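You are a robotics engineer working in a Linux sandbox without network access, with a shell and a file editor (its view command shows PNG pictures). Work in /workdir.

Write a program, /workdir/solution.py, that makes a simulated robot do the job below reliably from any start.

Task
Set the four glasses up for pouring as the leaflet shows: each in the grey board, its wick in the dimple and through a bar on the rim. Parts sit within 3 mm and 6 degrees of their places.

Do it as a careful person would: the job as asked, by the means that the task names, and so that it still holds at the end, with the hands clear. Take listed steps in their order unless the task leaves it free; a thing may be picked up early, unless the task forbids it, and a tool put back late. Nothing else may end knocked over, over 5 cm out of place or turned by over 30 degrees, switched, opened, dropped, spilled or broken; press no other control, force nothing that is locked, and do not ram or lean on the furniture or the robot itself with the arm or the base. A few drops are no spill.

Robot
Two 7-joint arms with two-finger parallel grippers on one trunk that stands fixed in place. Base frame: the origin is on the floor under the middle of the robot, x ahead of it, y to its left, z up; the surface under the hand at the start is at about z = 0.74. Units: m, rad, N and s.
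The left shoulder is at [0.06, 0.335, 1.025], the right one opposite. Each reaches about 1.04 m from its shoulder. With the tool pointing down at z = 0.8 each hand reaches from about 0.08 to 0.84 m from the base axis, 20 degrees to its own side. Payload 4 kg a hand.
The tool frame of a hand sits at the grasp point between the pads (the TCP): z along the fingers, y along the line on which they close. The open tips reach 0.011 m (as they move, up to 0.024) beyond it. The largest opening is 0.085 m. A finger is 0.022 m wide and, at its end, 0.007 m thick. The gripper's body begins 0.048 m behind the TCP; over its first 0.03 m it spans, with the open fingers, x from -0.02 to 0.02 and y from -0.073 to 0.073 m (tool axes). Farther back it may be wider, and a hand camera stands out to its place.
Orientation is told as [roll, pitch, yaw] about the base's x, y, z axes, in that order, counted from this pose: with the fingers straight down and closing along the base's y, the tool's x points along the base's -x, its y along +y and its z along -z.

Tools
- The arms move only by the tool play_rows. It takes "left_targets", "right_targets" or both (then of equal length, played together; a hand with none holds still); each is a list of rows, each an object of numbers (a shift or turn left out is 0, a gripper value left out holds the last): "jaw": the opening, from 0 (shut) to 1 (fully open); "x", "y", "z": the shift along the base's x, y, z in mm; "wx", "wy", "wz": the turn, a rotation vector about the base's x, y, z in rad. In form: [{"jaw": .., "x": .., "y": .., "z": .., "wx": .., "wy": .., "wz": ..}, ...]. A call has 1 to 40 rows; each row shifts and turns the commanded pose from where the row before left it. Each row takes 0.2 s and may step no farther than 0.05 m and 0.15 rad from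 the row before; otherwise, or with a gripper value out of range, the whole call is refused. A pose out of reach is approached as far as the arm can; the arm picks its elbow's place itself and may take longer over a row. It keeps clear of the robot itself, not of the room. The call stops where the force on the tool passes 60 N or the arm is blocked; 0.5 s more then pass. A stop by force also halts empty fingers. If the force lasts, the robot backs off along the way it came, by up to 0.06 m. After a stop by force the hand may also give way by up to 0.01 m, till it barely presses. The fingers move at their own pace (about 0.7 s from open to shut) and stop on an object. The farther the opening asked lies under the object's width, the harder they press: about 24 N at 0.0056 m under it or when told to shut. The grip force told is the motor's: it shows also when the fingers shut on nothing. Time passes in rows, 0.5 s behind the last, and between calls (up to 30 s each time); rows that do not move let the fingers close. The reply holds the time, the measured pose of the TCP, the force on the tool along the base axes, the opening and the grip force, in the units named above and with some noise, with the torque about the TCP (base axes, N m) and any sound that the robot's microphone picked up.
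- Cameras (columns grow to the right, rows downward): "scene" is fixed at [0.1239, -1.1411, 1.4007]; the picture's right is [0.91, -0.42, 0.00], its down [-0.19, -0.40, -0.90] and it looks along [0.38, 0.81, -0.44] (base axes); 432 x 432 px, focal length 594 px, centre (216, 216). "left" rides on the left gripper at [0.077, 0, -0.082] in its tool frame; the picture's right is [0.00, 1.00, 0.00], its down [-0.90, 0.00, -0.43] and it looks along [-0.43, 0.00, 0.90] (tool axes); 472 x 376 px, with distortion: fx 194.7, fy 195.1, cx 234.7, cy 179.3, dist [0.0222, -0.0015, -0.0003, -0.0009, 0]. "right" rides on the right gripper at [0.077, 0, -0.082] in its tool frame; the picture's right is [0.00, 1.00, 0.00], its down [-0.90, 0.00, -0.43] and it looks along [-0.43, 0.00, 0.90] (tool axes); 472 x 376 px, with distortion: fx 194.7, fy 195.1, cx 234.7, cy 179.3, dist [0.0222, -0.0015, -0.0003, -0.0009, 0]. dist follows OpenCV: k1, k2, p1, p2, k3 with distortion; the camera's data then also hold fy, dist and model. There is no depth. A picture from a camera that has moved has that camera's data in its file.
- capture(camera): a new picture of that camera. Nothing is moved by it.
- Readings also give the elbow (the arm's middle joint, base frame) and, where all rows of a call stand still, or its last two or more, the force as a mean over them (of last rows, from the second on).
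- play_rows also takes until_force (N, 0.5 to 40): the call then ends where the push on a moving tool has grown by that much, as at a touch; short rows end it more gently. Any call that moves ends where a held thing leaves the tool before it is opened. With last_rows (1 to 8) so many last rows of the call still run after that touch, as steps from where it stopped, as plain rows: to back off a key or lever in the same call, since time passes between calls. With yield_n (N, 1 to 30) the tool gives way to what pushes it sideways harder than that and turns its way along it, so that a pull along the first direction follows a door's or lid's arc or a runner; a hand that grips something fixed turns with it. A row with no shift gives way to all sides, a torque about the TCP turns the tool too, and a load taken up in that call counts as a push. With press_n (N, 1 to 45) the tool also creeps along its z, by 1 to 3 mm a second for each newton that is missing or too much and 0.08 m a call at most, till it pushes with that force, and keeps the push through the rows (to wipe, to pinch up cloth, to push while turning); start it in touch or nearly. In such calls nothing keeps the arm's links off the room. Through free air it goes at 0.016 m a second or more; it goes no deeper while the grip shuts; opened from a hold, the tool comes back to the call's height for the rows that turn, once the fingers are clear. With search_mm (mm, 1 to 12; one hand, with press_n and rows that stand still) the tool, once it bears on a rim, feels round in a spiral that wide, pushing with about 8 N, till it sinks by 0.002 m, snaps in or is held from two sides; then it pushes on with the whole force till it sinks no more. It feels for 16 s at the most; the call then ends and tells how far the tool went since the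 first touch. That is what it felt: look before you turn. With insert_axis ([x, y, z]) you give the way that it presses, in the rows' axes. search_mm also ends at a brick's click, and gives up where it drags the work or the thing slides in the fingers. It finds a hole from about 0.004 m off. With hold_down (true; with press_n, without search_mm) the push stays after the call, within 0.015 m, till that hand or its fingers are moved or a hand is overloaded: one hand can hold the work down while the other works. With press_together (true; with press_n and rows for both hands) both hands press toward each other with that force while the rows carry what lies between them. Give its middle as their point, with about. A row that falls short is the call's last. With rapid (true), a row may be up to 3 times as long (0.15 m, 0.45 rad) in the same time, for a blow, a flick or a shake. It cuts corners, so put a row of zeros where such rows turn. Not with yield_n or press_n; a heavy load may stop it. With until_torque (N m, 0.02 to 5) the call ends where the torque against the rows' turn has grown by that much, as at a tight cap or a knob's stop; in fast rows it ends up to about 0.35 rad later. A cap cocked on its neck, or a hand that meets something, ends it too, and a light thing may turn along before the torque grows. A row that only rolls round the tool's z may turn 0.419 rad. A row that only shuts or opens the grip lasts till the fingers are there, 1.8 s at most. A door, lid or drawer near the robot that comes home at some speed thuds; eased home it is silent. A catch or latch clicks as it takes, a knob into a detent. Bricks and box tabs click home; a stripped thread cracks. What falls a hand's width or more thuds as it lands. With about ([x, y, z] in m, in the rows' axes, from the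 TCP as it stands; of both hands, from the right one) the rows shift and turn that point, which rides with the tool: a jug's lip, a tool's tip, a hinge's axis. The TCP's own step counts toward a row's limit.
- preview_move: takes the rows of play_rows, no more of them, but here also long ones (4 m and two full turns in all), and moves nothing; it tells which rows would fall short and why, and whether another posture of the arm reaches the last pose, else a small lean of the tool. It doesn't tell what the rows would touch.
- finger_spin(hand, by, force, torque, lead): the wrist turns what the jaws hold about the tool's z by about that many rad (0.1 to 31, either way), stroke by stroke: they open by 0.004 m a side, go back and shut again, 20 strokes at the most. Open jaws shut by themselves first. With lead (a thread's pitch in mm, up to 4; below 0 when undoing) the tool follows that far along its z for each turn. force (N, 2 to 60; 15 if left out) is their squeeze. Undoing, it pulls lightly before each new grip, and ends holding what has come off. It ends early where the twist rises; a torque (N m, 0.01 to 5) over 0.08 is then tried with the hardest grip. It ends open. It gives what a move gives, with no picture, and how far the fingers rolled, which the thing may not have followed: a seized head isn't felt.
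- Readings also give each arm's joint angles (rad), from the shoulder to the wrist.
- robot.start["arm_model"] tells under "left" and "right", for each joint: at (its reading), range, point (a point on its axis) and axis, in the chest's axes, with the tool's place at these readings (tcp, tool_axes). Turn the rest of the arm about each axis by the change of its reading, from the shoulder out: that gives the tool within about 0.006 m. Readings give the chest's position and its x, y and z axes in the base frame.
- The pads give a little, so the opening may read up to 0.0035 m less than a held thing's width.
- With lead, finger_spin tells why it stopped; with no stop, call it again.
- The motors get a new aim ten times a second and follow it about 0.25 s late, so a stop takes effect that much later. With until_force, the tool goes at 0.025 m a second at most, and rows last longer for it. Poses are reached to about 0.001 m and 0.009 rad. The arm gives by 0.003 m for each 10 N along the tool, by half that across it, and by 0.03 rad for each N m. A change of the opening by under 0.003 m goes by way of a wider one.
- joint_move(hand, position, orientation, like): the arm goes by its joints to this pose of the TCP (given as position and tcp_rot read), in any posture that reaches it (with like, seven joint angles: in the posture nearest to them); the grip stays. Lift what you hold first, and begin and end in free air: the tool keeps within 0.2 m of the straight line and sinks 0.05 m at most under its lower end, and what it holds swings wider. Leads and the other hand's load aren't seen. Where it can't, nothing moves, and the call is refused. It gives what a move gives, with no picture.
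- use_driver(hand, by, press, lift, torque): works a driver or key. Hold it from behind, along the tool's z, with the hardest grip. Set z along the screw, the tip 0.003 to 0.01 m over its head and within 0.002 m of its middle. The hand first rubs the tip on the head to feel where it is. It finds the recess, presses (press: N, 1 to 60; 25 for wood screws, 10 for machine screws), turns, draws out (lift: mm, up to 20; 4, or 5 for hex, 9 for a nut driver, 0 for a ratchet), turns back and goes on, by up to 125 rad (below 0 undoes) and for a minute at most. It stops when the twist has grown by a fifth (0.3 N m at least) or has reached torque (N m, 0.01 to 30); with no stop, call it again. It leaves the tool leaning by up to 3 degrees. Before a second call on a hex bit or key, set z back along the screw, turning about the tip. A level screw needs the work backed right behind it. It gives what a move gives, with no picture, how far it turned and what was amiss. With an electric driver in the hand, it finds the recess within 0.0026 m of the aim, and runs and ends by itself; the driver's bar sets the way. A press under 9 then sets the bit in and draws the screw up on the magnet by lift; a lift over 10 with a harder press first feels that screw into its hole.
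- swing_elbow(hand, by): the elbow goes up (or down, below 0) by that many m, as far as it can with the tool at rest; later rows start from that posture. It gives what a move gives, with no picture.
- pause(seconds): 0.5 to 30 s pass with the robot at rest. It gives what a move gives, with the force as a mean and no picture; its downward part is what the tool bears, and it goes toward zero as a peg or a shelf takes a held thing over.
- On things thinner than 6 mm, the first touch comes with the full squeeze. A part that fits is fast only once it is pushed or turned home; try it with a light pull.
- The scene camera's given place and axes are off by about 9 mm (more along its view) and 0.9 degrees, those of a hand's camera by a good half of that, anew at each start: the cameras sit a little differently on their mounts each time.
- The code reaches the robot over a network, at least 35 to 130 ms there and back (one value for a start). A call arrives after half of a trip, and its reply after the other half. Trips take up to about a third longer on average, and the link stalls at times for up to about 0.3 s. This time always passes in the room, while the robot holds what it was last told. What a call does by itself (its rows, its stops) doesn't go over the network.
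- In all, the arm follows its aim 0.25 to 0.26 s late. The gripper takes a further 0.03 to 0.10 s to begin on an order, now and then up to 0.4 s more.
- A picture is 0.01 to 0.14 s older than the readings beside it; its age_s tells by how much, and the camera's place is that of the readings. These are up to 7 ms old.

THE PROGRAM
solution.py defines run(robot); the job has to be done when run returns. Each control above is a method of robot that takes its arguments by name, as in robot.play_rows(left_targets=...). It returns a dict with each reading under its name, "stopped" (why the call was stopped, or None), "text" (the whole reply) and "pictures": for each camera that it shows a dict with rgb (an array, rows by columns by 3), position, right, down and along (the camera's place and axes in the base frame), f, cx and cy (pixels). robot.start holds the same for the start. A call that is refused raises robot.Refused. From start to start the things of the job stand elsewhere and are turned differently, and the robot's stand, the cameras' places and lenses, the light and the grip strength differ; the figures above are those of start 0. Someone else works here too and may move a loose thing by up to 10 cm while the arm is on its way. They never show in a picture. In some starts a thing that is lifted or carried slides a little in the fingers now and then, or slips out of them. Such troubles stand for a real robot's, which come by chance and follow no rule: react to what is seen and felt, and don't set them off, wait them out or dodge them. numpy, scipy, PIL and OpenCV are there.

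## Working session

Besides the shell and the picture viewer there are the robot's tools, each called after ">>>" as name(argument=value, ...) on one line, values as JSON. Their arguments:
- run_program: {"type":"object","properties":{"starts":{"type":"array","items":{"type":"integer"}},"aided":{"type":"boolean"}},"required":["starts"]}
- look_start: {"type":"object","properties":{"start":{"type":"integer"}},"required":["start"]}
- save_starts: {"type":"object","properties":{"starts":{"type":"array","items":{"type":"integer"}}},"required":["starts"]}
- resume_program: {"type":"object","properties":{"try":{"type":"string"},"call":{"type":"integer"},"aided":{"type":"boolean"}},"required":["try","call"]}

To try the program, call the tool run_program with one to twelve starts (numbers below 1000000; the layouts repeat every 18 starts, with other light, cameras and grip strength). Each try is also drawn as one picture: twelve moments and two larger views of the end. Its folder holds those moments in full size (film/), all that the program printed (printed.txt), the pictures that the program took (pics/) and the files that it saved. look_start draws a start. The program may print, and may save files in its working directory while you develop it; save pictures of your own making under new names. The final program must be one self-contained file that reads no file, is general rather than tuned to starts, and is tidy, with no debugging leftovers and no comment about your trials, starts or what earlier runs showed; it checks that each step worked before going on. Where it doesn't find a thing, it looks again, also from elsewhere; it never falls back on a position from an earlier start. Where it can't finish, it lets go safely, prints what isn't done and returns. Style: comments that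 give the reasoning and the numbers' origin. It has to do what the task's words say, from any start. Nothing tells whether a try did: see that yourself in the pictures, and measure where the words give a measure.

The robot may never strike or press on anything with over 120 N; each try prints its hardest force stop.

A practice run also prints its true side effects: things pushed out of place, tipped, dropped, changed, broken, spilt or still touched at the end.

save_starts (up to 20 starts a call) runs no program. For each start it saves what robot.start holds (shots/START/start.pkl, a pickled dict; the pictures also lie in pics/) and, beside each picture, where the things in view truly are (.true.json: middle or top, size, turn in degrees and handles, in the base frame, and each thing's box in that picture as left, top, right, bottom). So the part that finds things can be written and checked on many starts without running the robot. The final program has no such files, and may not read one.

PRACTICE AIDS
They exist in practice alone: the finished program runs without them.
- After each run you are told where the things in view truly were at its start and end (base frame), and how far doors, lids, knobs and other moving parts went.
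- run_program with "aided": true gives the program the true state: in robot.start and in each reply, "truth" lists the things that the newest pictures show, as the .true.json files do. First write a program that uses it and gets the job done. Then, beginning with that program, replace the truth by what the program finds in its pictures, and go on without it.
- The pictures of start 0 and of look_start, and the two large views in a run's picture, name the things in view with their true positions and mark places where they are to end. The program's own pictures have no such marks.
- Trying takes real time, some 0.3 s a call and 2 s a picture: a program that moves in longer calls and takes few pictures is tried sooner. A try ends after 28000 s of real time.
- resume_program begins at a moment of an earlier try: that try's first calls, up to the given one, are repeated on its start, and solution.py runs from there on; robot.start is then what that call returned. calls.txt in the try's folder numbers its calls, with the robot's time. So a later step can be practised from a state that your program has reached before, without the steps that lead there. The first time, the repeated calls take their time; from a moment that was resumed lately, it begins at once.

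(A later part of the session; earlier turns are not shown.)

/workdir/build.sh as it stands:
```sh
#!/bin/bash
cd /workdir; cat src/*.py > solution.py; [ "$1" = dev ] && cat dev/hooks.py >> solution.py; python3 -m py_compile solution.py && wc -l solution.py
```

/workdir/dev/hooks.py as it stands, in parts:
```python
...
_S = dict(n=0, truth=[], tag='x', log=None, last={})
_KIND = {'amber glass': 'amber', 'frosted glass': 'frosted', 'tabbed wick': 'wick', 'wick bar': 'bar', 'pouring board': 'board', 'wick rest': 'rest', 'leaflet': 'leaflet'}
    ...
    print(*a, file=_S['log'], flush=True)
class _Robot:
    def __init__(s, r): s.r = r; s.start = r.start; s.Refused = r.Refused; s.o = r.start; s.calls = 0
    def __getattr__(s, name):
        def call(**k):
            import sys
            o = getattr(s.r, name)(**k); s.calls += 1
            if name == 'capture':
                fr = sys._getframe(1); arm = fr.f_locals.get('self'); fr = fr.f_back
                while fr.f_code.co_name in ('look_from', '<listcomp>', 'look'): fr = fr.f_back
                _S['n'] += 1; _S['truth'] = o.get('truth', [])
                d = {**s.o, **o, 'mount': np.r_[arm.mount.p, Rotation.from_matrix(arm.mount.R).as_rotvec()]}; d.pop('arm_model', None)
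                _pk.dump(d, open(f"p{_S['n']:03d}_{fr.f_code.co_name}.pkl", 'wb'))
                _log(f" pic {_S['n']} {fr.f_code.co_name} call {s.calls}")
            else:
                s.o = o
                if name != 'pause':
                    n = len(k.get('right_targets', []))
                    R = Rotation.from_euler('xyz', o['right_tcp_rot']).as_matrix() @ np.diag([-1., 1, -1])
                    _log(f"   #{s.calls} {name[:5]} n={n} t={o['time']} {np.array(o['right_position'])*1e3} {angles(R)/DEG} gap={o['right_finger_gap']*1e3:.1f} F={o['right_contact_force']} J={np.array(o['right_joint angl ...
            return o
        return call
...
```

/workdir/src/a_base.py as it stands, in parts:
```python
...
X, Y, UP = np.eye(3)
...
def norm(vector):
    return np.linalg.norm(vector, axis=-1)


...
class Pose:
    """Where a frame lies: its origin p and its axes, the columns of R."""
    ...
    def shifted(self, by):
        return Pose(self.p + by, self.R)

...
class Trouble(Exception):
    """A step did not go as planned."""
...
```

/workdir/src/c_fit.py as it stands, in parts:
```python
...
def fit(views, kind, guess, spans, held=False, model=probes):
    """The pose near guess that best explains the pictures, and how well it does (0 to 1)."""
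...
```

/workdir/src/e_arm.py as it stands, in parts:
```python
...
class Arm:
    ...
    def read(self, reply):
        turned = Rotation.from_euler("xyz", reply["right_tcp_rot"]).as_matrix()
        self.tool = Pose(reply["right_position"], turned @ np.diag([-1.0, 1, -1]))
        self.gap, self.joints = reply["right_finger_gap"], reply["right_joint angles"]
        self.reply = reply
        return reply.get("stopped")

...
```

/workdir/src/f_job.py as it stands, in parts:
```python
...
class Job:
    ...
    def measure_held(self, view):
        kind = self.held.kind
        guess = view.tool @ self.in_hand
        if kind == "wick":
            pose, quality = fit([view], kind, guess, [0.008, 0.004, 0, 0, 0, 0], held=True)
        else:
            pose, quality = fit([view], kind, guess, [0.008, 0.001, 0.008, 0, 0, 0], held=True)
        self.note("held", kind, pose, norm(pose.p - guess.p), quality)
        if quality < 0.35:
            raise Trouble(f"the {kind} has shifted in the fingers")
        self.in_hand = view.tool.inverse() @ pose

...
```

View /workdir/v/a.png

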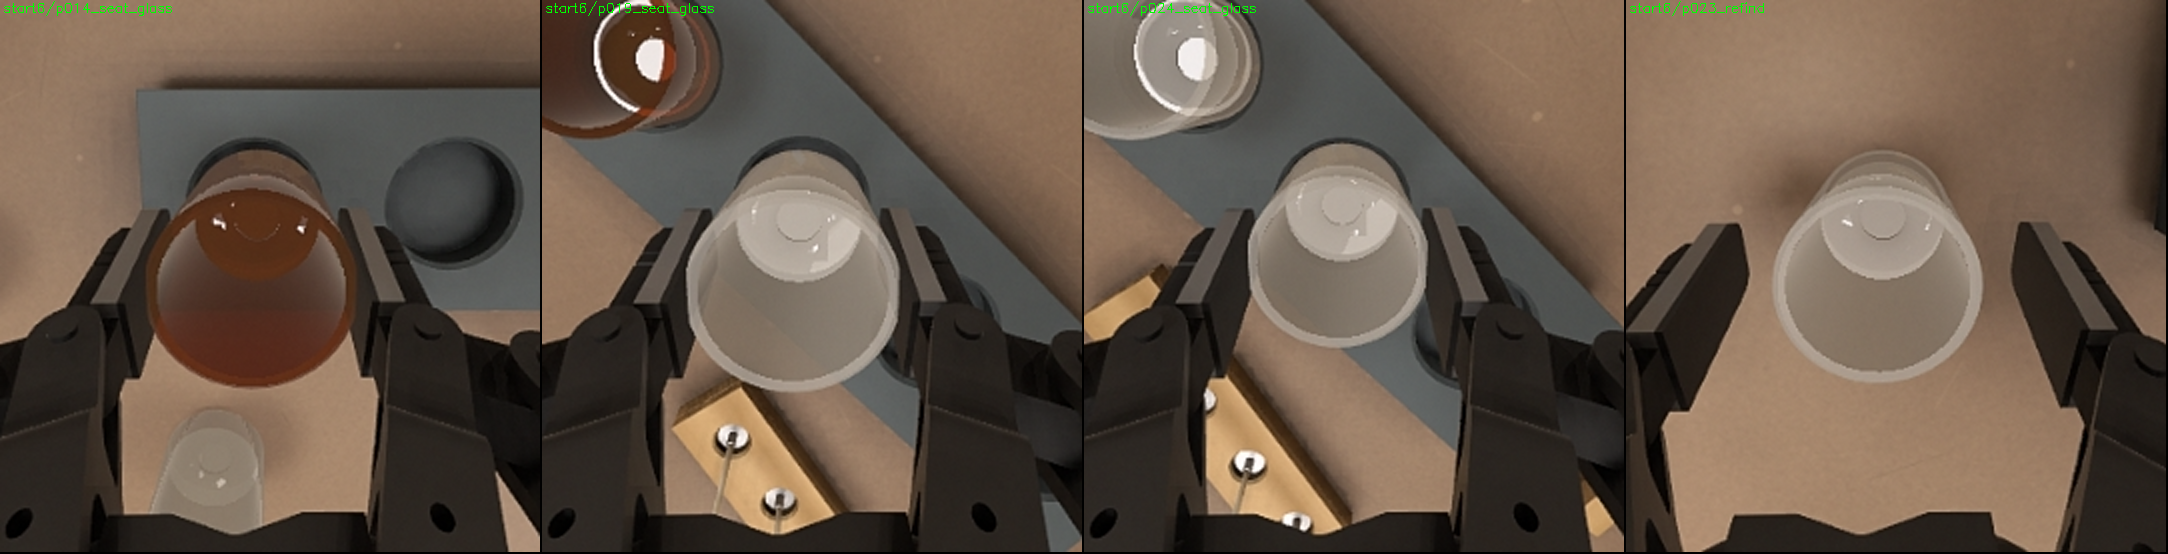

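```bash
cd /workdir; python3 - <<'E'
import re
s=open('src/f_job.py').read()
s=s.replace('''            pose, quality = fit([view], kind, guess, [0.008, 0.001, 0.008, 0, 0, 0], held=True)
''','''            pose, quality = fit([view], kind, guess, [0.004, 0.001, 0.004, 0, 0, 0], held=True)
            if quality < 0.45:
                pose, quality = fit([view], kind, guess.shifted(-UP * 0.008), [0.006, 0.001, 0.014, 0, 0, 0], held=True)
            elif kind == "bar" and norm(pose.p - guess.p) < 0.0045:
                pose = guess
''')
s=s.replace("if quality < 0.35:\n            raise Trouble(f\"the {kind} has shifted","if quality < (0.25 if kind == 'wick' else 0.35):\n            raise Trouble(f\"the {kind} has shifted")
open('src/f_job.py','w').write(s)
s=open('dev/hooks.py').read()
s=s.replace('''(o['stopped'] or '')[:110])
''','''(o['stopped'] or '')[:60], 'cmd', np.sum([[r.get(a, 0) for a in 'xyz'] for r in k.get('right_targets', [{}])], 0), _held(o))
''')
s=s.replace("class _Robot:","""def _held(o):
    j = _S.get('job')
    if not (j and j.held and o.get('truth')): return ''
    mid = (Pose(o['right_position'], Rotation.from_euler('xyz', o['right_tcp_rot']).as_matrix() @ np.diag([-1., 1, -1])) @ j.in_hand)(UP * j.held.size[2] / 2)
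    ts = [t for t in o['truth'] if _KIND.get(t['name']) == j.held.kind]
    if not ts: return ''
    t = min(ts, key=lambda t: norm(t['centre'] - mid))
    return f"HELD {j.held.kind} {(t['centre'] - mid) * 1e3} tilt {t['tilt']}"
_init = Job.__init__
def _init2(self, robot): _init(self, robot); _S['job'] = self
Job.__init__ = _init2
class _Robot:""")
open('dev/hooks.py','w').write(s)
E
./build.sh dev; grep -v "^   #" runs/007_start6/log.txt | head -30 | cut -c1-200
```

```text
985 solution.pygrep: runs/007_start6/log.txt: No such file or directory
```

>>> run_program(starts=[3,5,7,8,9,10,12,14,17,24], aided=true)

```text
start 3: the program ran to its end; ended at 324 s after 258 calls; force stops 0; side effects: vo wick is still touched; picture: runs/009_start3/film.png
truly, at the start (base frame, m): amber glass middle [0.756, 0.033, 0.769], turned -109.0 degrees; tabbed wick middle [0.591, -0.262, 0.795], turned -90.0 degrees; wick bar middle [0.516, -0.298, 0.747], turned 8.0 degrees; frosted glass middle [0.486, -0.062, 0.769], turned 63.0 degrees; tabbed wick middle [0.591, -0.304, 0.795], turned -90.0 degrees; wick bar middle [0.569, -0.5, 0.747], turned -96.0 degrees; frosted glass middle [0.573, -0.055, 0.769], turned 146.0 degrees; tabbed wick middle [0.59, -0.346, 0.795], turned -90.0 degrees; wick bar middle [0.699, -0.464, 0.747], turned 67.0 degrees; amber glass middle [0.505, 0.028, 0.769], turned -117.0 degrees; tabbed wick middle [0.59, -0.388, 0.795], turned -90.0 degrees; wick bar middle [0.72, -0.553, 0.747], turned 14.0 degrees; wick rest middle [0.59, -0.325, 0.746], turned -90.0 degrees; pouring board middle [0.68, -0.22, 0.752], turned -90.0 degrees; gift tray middle [0.652, 0.325, 0.755], turned -90.0 degrees
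truly, at the end (base frame, m): amber glass middle [0.68, -0.1, 0.781], turned -127.0 degrees; tabbed wick middle [0.68, -0.101, 0.803], turned -31.0 degrees; wick bar middle [0.516, -0.298, 0.747], turned 8.0 degrees; frosted glass middle [0.68, -0.259, 0.781], turned 78.0 degrees; tabbed wick middle [0.473, -0.25, 0.988], turned -46.0 degrees; wick bar middle [0.569, -0.5, 0.747], turned -96.0 degrees; frosted glass middle [0.679, -0.18, 0.781], turned -164.0 degrees; tabbed wick middle [0.59, -0.346, 0.795], turned -90.0 degrees; wick bar middle [0.699, -0.464, 0.747], turned 67.0 degrees; amber glass middle [0.681, -0.34, 0.781], turned -28.0 degrees; tabbed wick middle [0.59, -0.388, 0.795], turned -90.0 degrees; wick bar middle [0.72, -0.553, 0.747], turned 14.0 degrees; wick rest middle [0.59, -0.325, 0.746], turned -90.0 degrees; pouring board middle [0.68, -0.22, 0.752], turned -90.0 degrees
Trouble: the tab does not find the dimple

start 5: the program ran to its end; ended at 661 s after 493 calls; force stops 0; side effects: none; picture: runs/009_start5/film.png
truly, at the start (base frame, m): amber glass middle [0.478, -0.006, 0.769], turned -94.0 degrees; tabbed wick middle [0.46, -0.115, 0.795], turned -74.0 degrees; wick bar middle [0.688, -0.406, 0.747], turned 11.0 degrees; frosted glass middle [0.482, 0.197, 0.769], turned 164.0 degrees; tabbed wick middle [0.471, -0.155, 0.795], turned -74.0 degrees; wick bar middle [0.541, -0.471, 0.747], turned -65.0 degrees; frosted glass middle [0.605, 0.12, 0.769], turned 35.0 degrees; tabbed wick middle [0.483, -0.195, 0.795], turned -74.0 degrees; wick bar middle [0.504, -0.335, 0.747], turned 138.0 degrees; amber glass middle [0.689, 0.146, 0.769], turned 12.0 degrees; tabbed wick middle [0.495, -0.236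, 0.795], turned -74.0 degrees; wick bar middle [0.623, -0.349, 0.747], turned -96.0 degrees; wick rest middle [0.477, -0.175, 0.746], turned -74.0 degrees; pouring board middle [0.63, -0.12, 0.752], turned -90.0 degrees; gift tray middle [0.602, 0.425, 0.755], turned -90.0 degrees
truly, at the end (base frame, m): amber glass middle [0.63, 0.0, 0.781], turned -94.0 degrees; tabbed wick middle [0.629, 0.0, 0.804], turned -43.0 degrees; wick bar middle [0.628, -0.079, 0.811], turned 0.0 degrees; frosted glass middle [0.629, -0.16, 0.781], turned -151.0 degrees; tabbed wick middle [0.629, -0.079, 0.804], turned -45.0 degrees; wick bar middle [0.63, -0.24, 0.811], turned 0.0 degrees; frosted glass middle [0.629, -0.08, 0.781], turned 79.0 degrees; tabbed wick middle [0.628, -0.16, 0.803], turned -44.0 degrees; wick bar middle [0.63, 0.001, 0.811], turned -180.0 degrees; amber glass middle [0.631, -0.24, 0.781], turned 27.0 degrees; tabbed wick middle [0.631, -0.241, 0.804], turned -73.0 degrees; wick bar middle [0.628, -0.159, 0.811], turned -180.0 degrees; wick rest middle [0.477, -0.175, 0.746], turned -74.0 degrees; pouring board middle [0.63, -0.12, 0.752], turned -90.0 degrees; gift tray middle [0.602, 0.425, 0.755], turned -90.0 degrees
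Trouble: the bar is not where it was

start 7: the program ran to its end; ended at 388 s after 297 calls; force stops 0; side effects: vo wick is still touched; picture: runs/009_start7/film.png
truly, at the start (base frame, m): amber glass middle [0.547, 0.066, 0.769], turned -150.0 degrees; tabbed wick middle [0.554, -0.142, 0.795], turned -104.0 degrees; wick bar middle [0.649, -0.373, 0.747], turned 79.0 degrees; frosted glass middle [0.659, 0.182, 0.769], turned -65.0 degrees; tabbed wick middle [0.544, -0.183, 0.795], turned -104.0 degrees; wick bar middle [0.526, -0.384, 0.747], turned -2.0 degrees; frosted glass middle [0.57, 0.197, 0.769], turned 179.0 degrees; tabbed wick middle [0.534, -0.224, 0.795], turned -104.0 degrees; wick bar middle [0.831, -0.357, 0.747], turned -17.0 degrees; amber glass middle [0.695, 0.097, 0.769], turned -125.0 degrees; tabbed wick middle [0.524, -0.265, 0.795], turned -104.0 degrees; wick bar middle [0.576, -0.462, 0.747], turned 19.0 degrees; wick rest middle [0.539, -0.204, 0.746], turned -104.0 degrees; gift tray middle [0.652, 0.425, 0.755], turned -90.0 degrees; pouring board middle [0.68, -0.12, 0.752], turned -90.0 degrees
truly, at the end (base frame, m): amber glass middle [0.68, 0.0, 0.781], turned -135.0 degrees; tabbed wick middle [0.68, 0.0, 0.803], turned -44.0 degrees; wick bar middle [0.649, -0.373, 0.747], turned 79.0 degrees; frosted glass middle [0.68, -0.16, 0.781], turned -20.0 degrees; tabbed wick middle [0.474, -0.25, 0.988], turned -44.0 degrees; wick bar middle [0.526, -0.384, 0.747], turned -2.0 degrees; frosted glass middle [0.68, -0.081, 0.781], turned -135.0 degrees; tabbed wick middle [0.534, -0.224, 0.795], turned -104.0 degrees; wick bar middle [0.831, -0.357, 0.747], turned -17.0 degrees; amber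 glass middle [0.68, -0.24, 0.781], turned -83.0 degrees; tabbed wick middle [0.524, -0.265, 0.795], turned -104.0 degrees; wick bar middle [0.576, -0.462, 0.747], turned 19.0 degrees; wick rest middle [0.539, -0.204, 0.746], turned -104.0 degrees; pouring board middle [0.68, -0.12, 0.752], turned -90.0 degrees; gift tray middle [0.652, 0.425, 0.755], turned -90.0 degrees
Trouble: the amber is not where it was
Trouble: the tab does not find the dimple

start 8: the program ran to its end; ended at 366 s after 276 calls; force stops 0; side effects: vo wick is still touched; picture: runs/009_start8/film.png
truly, at the start (base frame, m): amber glass middle [0.514, 0.097, 0.769], turned -6.0 degrees; tabbed wick middle [0.537, -0.087, 0.795], turned -96.0 degrees; wick bar middle [0.485, -0.316, 0.747], turned -177.0 degrees; frosted glass middle [0.691, 0.108, 0.769], turned -167.0 degrees; tabbed wick middle [0.533, -0.129, 0.795], turned -96.0 degrees; wick bar middle [0.627, -0.439, 0.747], turned -173.0 degrees; frosted glass middle [0.611, 0.173, 0.769], turned 38.0 degrees; tabbed wick middle [0.528, -0.171, 0.795], turned -96.0 degrees; wick bar middle [0.734, -0.426, 0.747], turned 133.0 degrees; amber glass middle [0.778, 0.146, 0.769], turned -60.0 degrees; tabbed wick middle [0.524, -0.213, 0.795], turned -96.0 degrees; wick bar middle [0.626, -0.343, 0.747], turned -166.0 degrees; wick rest middle [0.53, -0.15, 0.746], turned -96.0 degrees; pouring board middle [0.63, -0.12, 0.752], turned -90.0 degrees; gift tray middle [0.602, 0.425, 0.755], turned -90.0 degrees; leaflet middle [0.893, -0.145, 0.873], turned -96.0 degrees
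truly, at the end (base frame, m): amber glass middle [0.629, 0.0, 0.781], turned -6.0 degrees; tabbed wick middle [0.629, 0.0, 0.803], turned -50.0 degrees; wick bar middle [0.485, -0.316, 0.747], turned -177.0 degrees; frosted glass middle [0.63, -0.08, 0.781], turned -122.0 degrees; tabbed wick middle [0.472, -0.25, 0.989], turned -41.0 degrees; wick bar middle [0.627, -0.439, 0.747], turned -173.0 degrees; frosted glass middle [0.631, -0.161, 0.781], turned 83.0 degrees; tabbed wick middle [0.528, -0.171, 0.795], turned -96.0 degrees; wick bar middle [0.734, -0.426, 0.747], turned 133.0 degrees; amber glass middle [0.63, -0.24, 0.781], turned -30.0 degrees; tabbed wick middle [0.524, -0.213, 0.795], turned -96.0 degrees; wick bar middle [0.626, -0.343, 0.747], turned -166.0 degrees; wick rest middle [0.531, -0.15, 0.746], turned -96.0 degrees; pouring board middle [0.63, -0.12, 0.752], turned -90.0 degrees; gift tray middle [0.602, 0.425, 0.755], turned -90.0 degrees
Trouble: the frosted is not where it was
Trouble: the tab does not find the dimple

start 9: the program ran to its end; ended at 559 s after 401 calls; force stops 0; side effects: none; picture: runs/009_start9/film.png
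truly, at the start (base frame, m): amber glass middle [0.433, -0.258, 0.769], turned 89.0 degrees; tabbed wick middle [0.5, -0.234, 0.795], turned -88.0 degrees; wick bar middle [0.557, -0.443, 0.747], turned -65.0 degrees; frosted glass middle [0.51, 0.043, 0.769], turned -167.0 degrees; tabbed wick middle [0.501, -0.276, 0.795], turned -88.0 degrees; wick bar middle [0.759, -0.587, 0.747], turned 28.0 degrees; frosted glass middle [0.496, -0.1, 0.769], turned -117.0 degrees; tabbed wick middle [0.503, -0.318, 0.795], turned -88.0 degrees; wick bar middle [0.656, -0.529, 0.747], turned 163.0 degrees; amber glass middle [0.632, 0.061, 0.769], turned 122.0 degrees; tabbed wick middle [0.504, -0.36, 0.795], turned -88.0 degrees; wick bar middle [0.727, -0.319, 0.747], turned -89.0 degrees; wick rest middle [0.502, -0.297, 0.746], turned -88.0 degrees; pouring board middle [0.63, -0.22, 0.752], turned -90.0 degrees; leaflet middle [0.889, -0.259, 0.873], turned -94.0 degrees; gift tray middle [0.602, 0.325, 0.755], turned -90.0 degrees
truly, at the end (base frame, m): amber glass middle [0.63, -0.34, 0.781], turned 134.0 degrees; tabbed wick middle [0.63, -0.099, 0.804], turned -43.0 degrees; wick bar middle [0.557, -0.443, 0.747], turned -65.0 degrees; frosted glass middle [0.63, -0.261, 0.781], turned -122.0 degrees; tabbed wick middle [0.629, -0.181, 0.803], turned -43.0 degrees; wick bar middle [0.759, -0.587, 0.747], turned 28.0 degrees; frosted glass middle [0.63, -0.181, 0.781], turned -72.0 degrees; tabbed wick middle [0.629, -0.261, 0.803], turned -43.0 degrees; wick bar middle [0.629, -0.1, 0.811], turned 180.0 degrees; amber glass middle [0.629, -0.1, 0.781], turned 122.0 degrees; tabbed wick middle [0.63, -0.34, 0.803], turned -88.0 degrees; wick bar middle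 [0.727, -0.319, 0.747], turned -89.0 degrees; wick rest middle [0.502, -0.297, 0.746], turned -88.0 degrees; pouring board middle [0.63, -0.22, 0.752], turned -90.0 degrees; gift tray middle [0.602, 0.325, 0.755], turned -90.0 degrees
Trouble: no loose wick shows
Trouble: no loose wick shows
Trouble: no loose wick shows
Trouble: no loose wick shows
Trouble: no loose wick shows

start 10: the program ran to its end; ended at 714 s after 575 calls; force stops 0; side effects: none; picture: runs/009_start10/film.png
truly, at the start (base frame, m): amber glass middle [0.76, 0.107, 0.769], turned 132.0 degrees; tabbed wick middle [0.555, -0.139, 0.795], turned -82.0 degrees; wick bar middle [0.615, -0.342, 0.747], turned 64.0 degrees; frosted glass middle [0.628, 0.068, 0.769], turned 30.0 degrees; tabbed wick middle [0.561, -0.181, 0.795], turned -82.0 degrees; wick bar middle [0.687, -0.431, 0.747], turned 2.0 degrees; frosted glass middle [0.62, -0.022, 0.769], turned 116.0 degrees; tabbed wick middle [0.567, -0.222, 0.795], turned -82.0 degrees; wick bar middle [0.712, -0.511, 0.747], turned -118.0 degrees; amber glass middle [0.614, 0.151, 0.769], turned 94.0 degrees; tabbed wick middle [0.573, -0.264, 0.795], turned -82.0 degrees; wick bar middle [0.833, -0.37, 0.747], turned 64.0 degrees; wick rest middle [0.564, -0.202, 0.746], turned -82.0 degrees; gift tray middle [0.702, 0.375, 0.755], turned -90.0 degrees
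truly, at the end (base frame, m): amber glass middle [0.73, -0.289, 0.781], turned 162.0 degrees; tabbed wick middle [0.731, -0.049, 0.804], turned -39.0 degrees; wick bar middle [0.731, -0.129, 0.811], turned -1.0 degrees; frosted glass middle [0.73, -0.211, 0.781], turned 75.0 degrees; tabbed wick middle [0.73, -0.129, 0.803], turned -40.0 degrees; wick bar middle [0.732, -0.048, 0.811], turned 0.0 degrees; frosted glass middle [0.73, -0.13, 0.781], turned 132.0 degrees; tabbed wick middle [0.729, -0.211, 0.803], turned -40.0 degrees; wick bar middle [0.729, -0.211, 0.811], turned 180.0 degrees; amber glass middle [0.731, -0.05, 0.781], turned 34.0 degrees; tabbed wick middle [0.731, -0.29, 0.803], turned -80.0 degrees; wick bar middle [0.73, -0.291, 0.811], turned -180.0 degrees; wick rest middle [0.564, -0.202, 0.746], turned -82.0 degrees; pouring board middle [0.73, -0.17, 0.752], turned -90.0 degrees
Trouble: no loose wick shows
Trouble: the board does not show
Trouble: the board does not show
Trouble: the board does not show
Trouble: the board does not show

start 12: the program ran to its end; ended at 195 s after 143 calls; force stops 0; side effects: vo glass is still touched; picture: runs/009_start12/film.png
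truly, at the start (base frame, m): amber glass middle [0.514, 0.096, 0.769], turned -79.0 degrees; tabbed wick middle [0.571, -0.103, 0.795], turned -91.0 degrees; wick bar middle [0.528, -0.405, 0.747], turned 50.0 degrees; frosted glass middle [0.526, 0.017, 0.769], turned 141.0 degrees; tabbed wick middle [0.57, -0.145, 0.795], turned -91.0 degrees; wick bar middle [0.616, -0.392, 0.747], turned 134.0 degrees; frosted glass middle [0.681, 0.197, 0.769], turned -111.0 degrees; tabbed wick middle [0.569, -0.187, 0.795], turned -91.0 degrees; wick bar middle [0.778, -0.183, 0.747], turned 116.0 degrees; amber glass middle [0.713, 0.107, 0.769], turned -61.0 degrees; tabbed wick middle [0.569, -0.229, 0.795], turned -91.0 degrees; wick bar middle [0.778, -0.311, 0.747], turned -101.0 degrees; wick rest middle [0.57, -0.166, 0.746], turned -91.0 degrees; pouring board middle [0.68, -0.12, 0.752], turned -90.0 degrees
truly, at the end (base frame, m): amber glass middle [0.514, 0.096, 0.769], turned -79.0 degrees; tabbed wick middle [0.571, -0.103, 0.795], turned -91.0 degrees; wick bar middle [0.528, -0.405, 0.747], turned 50.0 degrees; frosted glass middle [0.679, -0.086, 0.781], turned -134.0 degrees; tabbed wick middle [0.57, -0.145, 0.795], turned -91.0 degrees; wick bar middle [0.616, -0.392, 0.747], turned 134.0 degrees; frosted glass middle [0.463, -0.251, 0.992], turned -129.0 degrees; tabbed wick middle [0.569, -0.187, 0.795], turned -91.0 degrees; wick bar middle [0.778, -0.183, 0.747], turned 116.0 degrees; amber glass middle [0.678, -0.006, 0.781], turned -77.0 degrees; tabbed wick middle [0.569, -0.229, 0.795], turned -91.0 degrees; wick bar middle [0.778, -0.311, 0.747], turned -101.0 degrees; wick rest middle [0.57, -0.166, 0.746], turned -91.0 degrees; pouring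 board middle [0.678, -0.126, 0.752], turned -90.0 degrees; gift tray middle [0.652, 0.425, 0.755], turned -90.0 degrees
Trouble: the glass does not enter its socket

start 14: the program ran to its end; ended at 396 s after 319 calls; force stops 0; side effects: vo wick is still touched; picture: runs/009_start14/film.png
truly, at the start (base frame, m): amber glass middle [0.425, -0.038, 0.769], turned 141.0 degrees; tabbed wick middle [0.509, -0.141, 0.795], turned -84.0 degrees; wick bar middle [0.54, -0.391, 0.747], turned -90.0 degrees; frosted glass middle [0.734, 0.095, 0.769], turned 178.0 degrees; tabbed wick middle [0.513, -0.183, 0.795], turned -84.0 degrees; wick bar middle [0.516, -0.508, 0.747], turned 34.0 degrees; frosted glass middle [0.484, 0.073, 0.769], turned -155.0 degrees; tabbed wick middle [0.517, -0.225, 0.795], turned -84.0 degrees; wick bar middle [0.647, -0.392, 0.747], turned 126.0 degrees; amber glass middle [0.537, -0.044, 0.769], turned 80.0 degrees; tabbed wick middle [0.521, -0.266, 0.795], turned -84.0 degrees; wick bar middle [0.747, -0.458, 0.747], turned -8.0 degrees; wick rest middle [0.515, -0.204, 0.746], turned -84.0 degrees; pouring board middle [0.63, -0.17, 0.752], turned -90.0 degrees; gift tray middle [0.602, 0.375, 0.755], turned -90.0 degrees; leaflet middle [0.86, -0.201, 0.873], turned -91.0 degrees
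truly, at the end (base frame, m): amber glass middle [0.63, -0.29, 0.781], turned -173.0 degrees; tabbed wick middle [0.63, -0.05, 0.803], turned -40.0 degrees; wick bar middle [0.54, -0.391, 0.747], turned -90.0 degrees; frosted glass middle [0.63, -0.211, 0.781], turned -136.0 degrees; tabbed wick middle [0.63, -0.13, 0.803], turned -40.0 degrees; wick bar middle [0.516, -0.508, 0.747], turned 34.0 degrees; frosted glass middle [0.63, -0.131, 0.781], turned -110.0 degrees; tabbed wick middle [0.474, -0.25, 0.987], turned -41.0 degrees; wick bar middle [0.647, -0.392, 0.747], turned 126.0 degrees; amber glass middle [0.63, -0.05, 0.781], turned 80.0 degrees; tabbed wick middle [0.521, -0.266, 0.795], turned -85.0 degrees; wick bar middle [0.747, -0.458, 0.747], turned -8.0 degrees; wick rest middle [0.515, -0.204, 0.746], turned -85.0 degrees; pouring board middle [0.63, -0.17, 0.752], turned -90.0 degrees; gift tray middle [0.602, 0.375, 0.755], turned -90.0 degrees; leaflet middle [0.86, -0.201, 0.873], turned -91.0 degrees
Trouble: the tab does not find the dimple

start 17: the program ran to its end; ended at 402 s after 297 calls; force stops 0; side effects: vo wick is still touched; picture: runs/009_start17/film.png
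truly, at the start (base frame, m): amber glass middle [0.498, 0.053, 0.769], turned 132.0 degrees; tabbed wick middle [0.554, -0.184, 0.795], turned -98.0 degrees; wick bar middle [0.659, -0.521, 0.747], turned -120.0 degrees; frosted glass middle [0.535, -0.07, 0.769], turned -109.0 degrees; tabbed wick middle [0.548, -0.225, 0.795], turned -98.0 degrees; wick bar middle [0.548, -0.522, 0.747], turned -11.0 degrees; frosted glass middle [0.595, 0.034, 0.769], turned 129.0 degrees; tabbed wick middle [0.542, -0.267, 0.795], turned -98.0 degrees; wick bar middle [0.517, -0.416, 0.747], turned 150.0 degrees; amber glass middle [0.741, 0.033, 0.769], turned 76.0 degrees; tabbed wick middle [0.536, -0.308, 0.795], turned -98.0 degrees; wick bar middle [0.777, -0.21, 0.747], turned -118.0 degrees; wick rest middle [0.545, -0.246, 0.746], turned -98.0 degrees; pouring board middle [0.68, -0.22, 0.752], turned -90.0 degrees; gift tray middle [0.652, 0.325, 0.755], turned -90.0 degrees
truly, at the end (base frame, m): amber glass middle [0.68, -0.34, 0.781], turned 177.0 degrees; tabbed wick middle [0.68, -0.099, 0.803], turned -41.0 degrees; wick bar middle [0.659, -0.521, 0.747], turned -120.0 degrees; frosted glass middle [0.681, -0.26, 0.781], turned -108.0 degrees; tabbed wick middle [0.475, -0.251, 0.987], turned -41.0 degrees; wick bar middle [0.548, -0.522, 0.747], turned -11.0 degrees; frosted glass middle [0.679, -0.181, 0.781], turned 173.0 degrees; tabbed wick middle [0.542, -0.267, 0.795], turned -98.0 degrees; wick bar middle [0.517, -0.416, 0.747], turned 150.0 degrees; amber glass middle [0.68, -0.099, 0.781], turned 76.0 degrees; tabbed wick middle [0.536, -0.308, 0.795], turned -98.0 degrees; wick bar middle [0.777, -0.21, 0.747], turned -118.0 degrees; wick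 rest middle [0.545, -0.246, 0.746], turned -98.0 degrees; pouring board middle [0.68, -0.22, 0.752], turned -90.0 degrees
Trouble: the frosted is not where it was
Trouble: the tab does not find the dimple

start 24: the program ran to its end; ended at 513 s after 390 calls; force stops 0; side effects: none; picture: runs/009_start24/film.png
truly, at the start (base frame, m): amber glass middle [0.569, 0.14, 0.769], turned -23.0 degrees; tabbed wick middle [0.62, -0.191, 0.795], turned -103.0 degrees; wick bar middle [0.729, -0.412, 0.747], turned 3.0 degrees; frosted glass middle [0.592, -0.028, 0.769], turned -52.0 degrees; tabbed wick middle [0.61, -0.232, 0.795], turned -103.0 degrees; wick bar middle [0.847, -0.346, 0.747], turned -78.0 degrees; frosted glass middle [0.69, 0.097, 0.769], turned 174.0 degrees; tabbed wick middle [0.601, -0.273, 0.795], turned -103.0 degrees; wick bar middle [0.61, -0.445, 0.747], turned 134.0 degrees; amber glass middle [0.886, 0.122, 0.769], turned -131.0 degrees; tabbed wick middle [0.592, -0.314, 0.795], turned -103.0 degrees; wick bar middle [0.53, -0.389, 0.747], turned -106.0 degrees; wick rest middle [0.606, -0.252, 0.746], turned -103.0 degrees; pouring board middle [0.73, -0.17, 0.752], turned -90.0 degrees; gift tray middle [0.702, 0.375, 0.755], turned -90.0 degrees
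truly, at the end (base frame, m): amber glass middle [0.729, -0.05, 0.781], turned -23.0 degrees; tabbed wick middle [0.73, -0.05, 0.803], turned -43.0 degrees; wick bar middle [0.729, -0.05, 0.811], turned 0.0 degrees; frosted glass middle [0.731, -0.129, 0.781], turned -7.0 degrees; tabbed wick middle [0.73, -0.291, 0.803], turned -102.0 degrees; wick bar middle [0.847, -0.346, 0.747], turned -78.0 degrees; frosted glass middle [0.73, -0.21, 0.781], turned -141.0 degrees; tabbed wick middle [0.73, -0.21, 0.803], turned -147.0 degrees; wick bar middle [0.61, -0.445, 0.747], turned 134.0 degrees; amber glass middle [0.73, -0.291, 0.781], turned -116.0 degrees; tabbed wick middle [0.73, -0.129, 0.803], turned -133.0 degrees; wick bar middle [0.53, -0.389, 0.747], turned -106.0 degrees; wick rest middle [0.606, -0.252, 0.746], turned -103.0 degrees; pouring board middle [0.73, -0.17, 0.752], turned -90.0 degrees
Trouble: no loose wick shows
Trouble: the board does not show
Trouble: the board does not show
Trouble: the board does not show
Trouble: the board does not show
```

```bash
cd /workdir; for s in 3 7 8 14 17; do echo == $s; grep "^N" runs/009_start$s/log.txt | grep -v "inspect" | tail -13 | cut -c1-130 | grep -v "N plan" | awk '/N down/{n++; if(n>3) next} {print}'; done; grep -h HELD runs/009_start*/log.txt | wc -l; grep -h HELD runs/009_start3/log.txt | tail -3
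```

```text
== 3
N refind wick [ 591.2 -304.3  748. ] tilt 0.0 a=0.0000 q=0.65 err [ 0.2 -0.3  0.5] ttilt 0 tz 0.748
N refind wick [ 590.6 -304.3  748. ] tilt 0.0 a=0.0000 q=0.67 err [-0.4 -0.3  0.5] ttilt 0 tz 0.748
N held wick [ 666.1 -220.3  824.3] tilt 0.5 a=0.0002 q=0.30 err [-0.1  0.4 -0.2] ttilt 0 tz 0.824
N rim frosted [ 679.9 -179.8  752. ] tilt 0.0 a=0.0000 q=0.70 err [-0.1  0.2 -0. ] ttilt 0 tz 0.752
N down wick [ 680.2 -180.3  757.1] tilt 0.4 a=0.0011 q=0.00 err [ -0.  -79.5   1.6] ttilt 0 tz 0.756
N down wick [ 681.2 -179.7  757.4] tilt 0.4 a=0.0014 q=0.00 err [  1.  -78.9   1.9] ttilt 0 tz 0.756
N down wick [ 681.  -179.2  757.3] tilt 0.5 a=0.0013 q=0.00 err [  0.8 -78.5   1.8] ttilt 0 tz 0.756
N trouble the tab does not find the dimple [ 674.6 -181.3  851.7] tilt 164.7 a=0.0000 q=0.00 
== 7
N refind wick [ 544.1 -182.7  748. ] tilt 0.0 a=0.0000 q=0.67 err [0.1 0.3 0.5] ttilt 0 tz 0.748
N refind wick [ 543.9 -182.5  748. ] tilt 0.0 a=0.0000 q=0.67 err [-0.1  0.5  0.5] ttilt 0 tz 0.748
N held wick [ 665.8 -119.6  824.9] tilt 0.2 a=0.0007 q=0.28 err [-0.2  0.3  0.4] ttilt 0 tz 0.825
N rim frosted [679.8 -80.2 752. ] tilt 0.0 a=0.0000 q=0.74 err [-0.2  0.8 -0. ] ttilt 0 tz 0.752
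N down wick [680.3 -79.4 757.4] tilt 0.4 a=0.0014 q=0.00 err [ -0.  -79.4   1.9] ttilt 0 tz 0.756
N down wick [681.5 -79.7 758. ] tilt 0.4 a=0.0020 q=0.00 err [ 15.2  40.3 -66.5] ttilt 0 tz 0.825
N down wick [679.8 -78.7 757.9] tilt 0.4 a=0.0019 q=0.00 err [ -0.5 -78.6   2.4] ttilt 0 tz 0.756
N trouble the tab does not find the dimple [672.7 -81.5 850.9] tilt 164.6 a=0.0000 q=0.00 
== 8
N refind wick [ 533.7 -128.8  748. ] tilt 0.0 a=0.0000 q=0.71 err [0.7 0.2 0.5] ttilt 0 tz 0.748
N refind wick [ 533.6 -128.9  748. ] tilt 0.0 a=0.0000 q=0.70 err [0.6 0.1 0.5] ttilt 0 tz 0.748
N held wick [ 618.  -119.1  824.3] tilt 0.2 a=0.0009 q=0.31 err [1.2 0.8 0.8] ttilt 0 tz 0.824
N rim frosted [630.4 -78.8 752. ] tilt 0.0 a=0.0000 q=0.71 err [0.4 0.2 0. ] ttilt 0 tz 0.752
N down wick [630.4 -78.1 757.8] tilt 0.2 a=0.0018 q=0.00 err [  1.6 -78.2   2.3] ttilt 0 tz 0.756
N down wick [631.4 -77.8 757.8] tilt 0.2 a=0.0018 q=0.00 err [  2.6 -77.8   2.3] ttilt 0 tz 0.756
N down wick [631.9 -78.  757.8] tilt 0.2 a=0.0018 q=0.00 err [  3.1 -78.1   2.3] ttilt 0 tz 0.756
N trouble the tab does not find the dimple [623.7 -80.5 852. ] tilt 165.2 a=0.0000 q=0.00 
== 14
N refind wick [ 517.8 -224.2  748. ] tilt 0.0 a=0.0000 q=0.68 err [ 0.8 -0.2  0.5] ttilt 0 tz 0.748
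N refind wick [ 517.8 -224.3  748. ] tilt 0.0 a=0.0000 q=0.69 err [ 0.8 -0.3  0.5] ttilt 0 tz 0.748
N held wick [ 616.6 -169.8  824.8] tilt 0.2 a=0.0003 q=0.29 err [ 0.5  0.1 -0.7] ttilt 0 tz 0.825
N rim frosted [ 630.4 -210.5  752. ] tilt 0.0 a=0.0000 q=0.68 err [ 0.4  0.5 -0. ] ttilt 0 tz 0.752
N down wick [ 630.  -211.3  757.5] tilt 0.2 a=0.0015 q=0.00 err [ 13.9 -41.4 -68. ] ttilt 0 tz 0.825
N down wick [ 631.9 -210.6  757.5] tilt 0.2 a=0.0015 q=0.00 err [  1.8 -80.7   2. ] ttilt 0 tz 0.756
N down wick [ 630.9 -209.7  757. ] tilt 0.2 a=0.0010 q=0.00 err [  0.8 -79.8   1.5] ttilt 0 tz 0.756
N trouble the tab does not find the dimple [ 623.9 -212.   852. ] tilt 164.9 a=0.0000 q=0.00 
== 17
N refind wick [ 547.9 -224.8  748. ] tilt 0.0 a=0.0000 q=0.62 err [-0.1  0.2  0.5] ttilt 0 tz 0.748
N refind wick [ 547.8 -224.3  748. ] tilt 0.0 a=0.0000 q=0.64 err [-0.2  0.7  0.5] ttilt 0 tz 0.748
N held wick [ 665.4 -219.9  821.9] tilt 0.2 a=0.0007 q=0.26 err [0.3 0.  0.4] ttilt 0 tz 0.822
N rim frosted [ 679.5 -178.7  752. ] tilt 0.0 a=0.0000 q=0.69 err [-0.5  0.3 -0. ] ttilt 0 tz 0.752
N down wick [ 679.2 -178.1  757.8] tilt 0.2 a=0.0018 q=0.00 err [ 14.1  41.8 -63.7] ttilt 0 tz 0.822
N down wick [ 680.7 -179.1  757.7] tilt 0.2 a=0.0017 q=0.00 err [ 15.6  40.8 -63.8] ttilt 0 tz 0.822
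N down wick [ 680.2 -177.5  757.9] tilt 0.2 a=0.0019 q=0.00 err [ 15.1  42.4 -63.6] ttilt 0 tz 0.822
N trouble the tab does not find the dimple [ 672.1 -180.   849.7] tilt 164.9 a=0.0000 q=0.00 
1193
   #256 play_ n=7 t=319.9 [ 674.6 -181.4  849.7] [-0.  15.3  0.3] gap=2.8 F=[0.1, 0.3, -1.0] J=[-0.1  0.9 -0.7  1.4  0.8  0.9 -0.8] stopped in row 3 (right hand): the force on the tool changed cmd [ 0.   0.  -6.3] HELD wick [-0.4 -0.   0.3] tilt 0
   #257 play_ n=1 t=320.7 [ 674.6 -181.3  851.7] [ 0.  15.3  0.4] gap=2.8 F=[-0.3, -0.5, -0.3] J=[-0.1  0.9 -0.7  1.4  0.8  0.9 -0.8]  cmd [0. 0. 2.] HELD wick [-0.4 -0.2  0.3] tilt 0
   #258 play_ n=11 t=324.3 [ 459.  -249.2 1030.8] [-0.1 24.9 -0.4] gap=2.8 F=[0.1, 0.1, -0.1] J=[-0.7  0.  -1.   2.   0.2  0.7 -0.4]  cmd [-214.6  -68.7  178.3] HELD wick [-0.1 -0.7 -0.5] tilt 10
```

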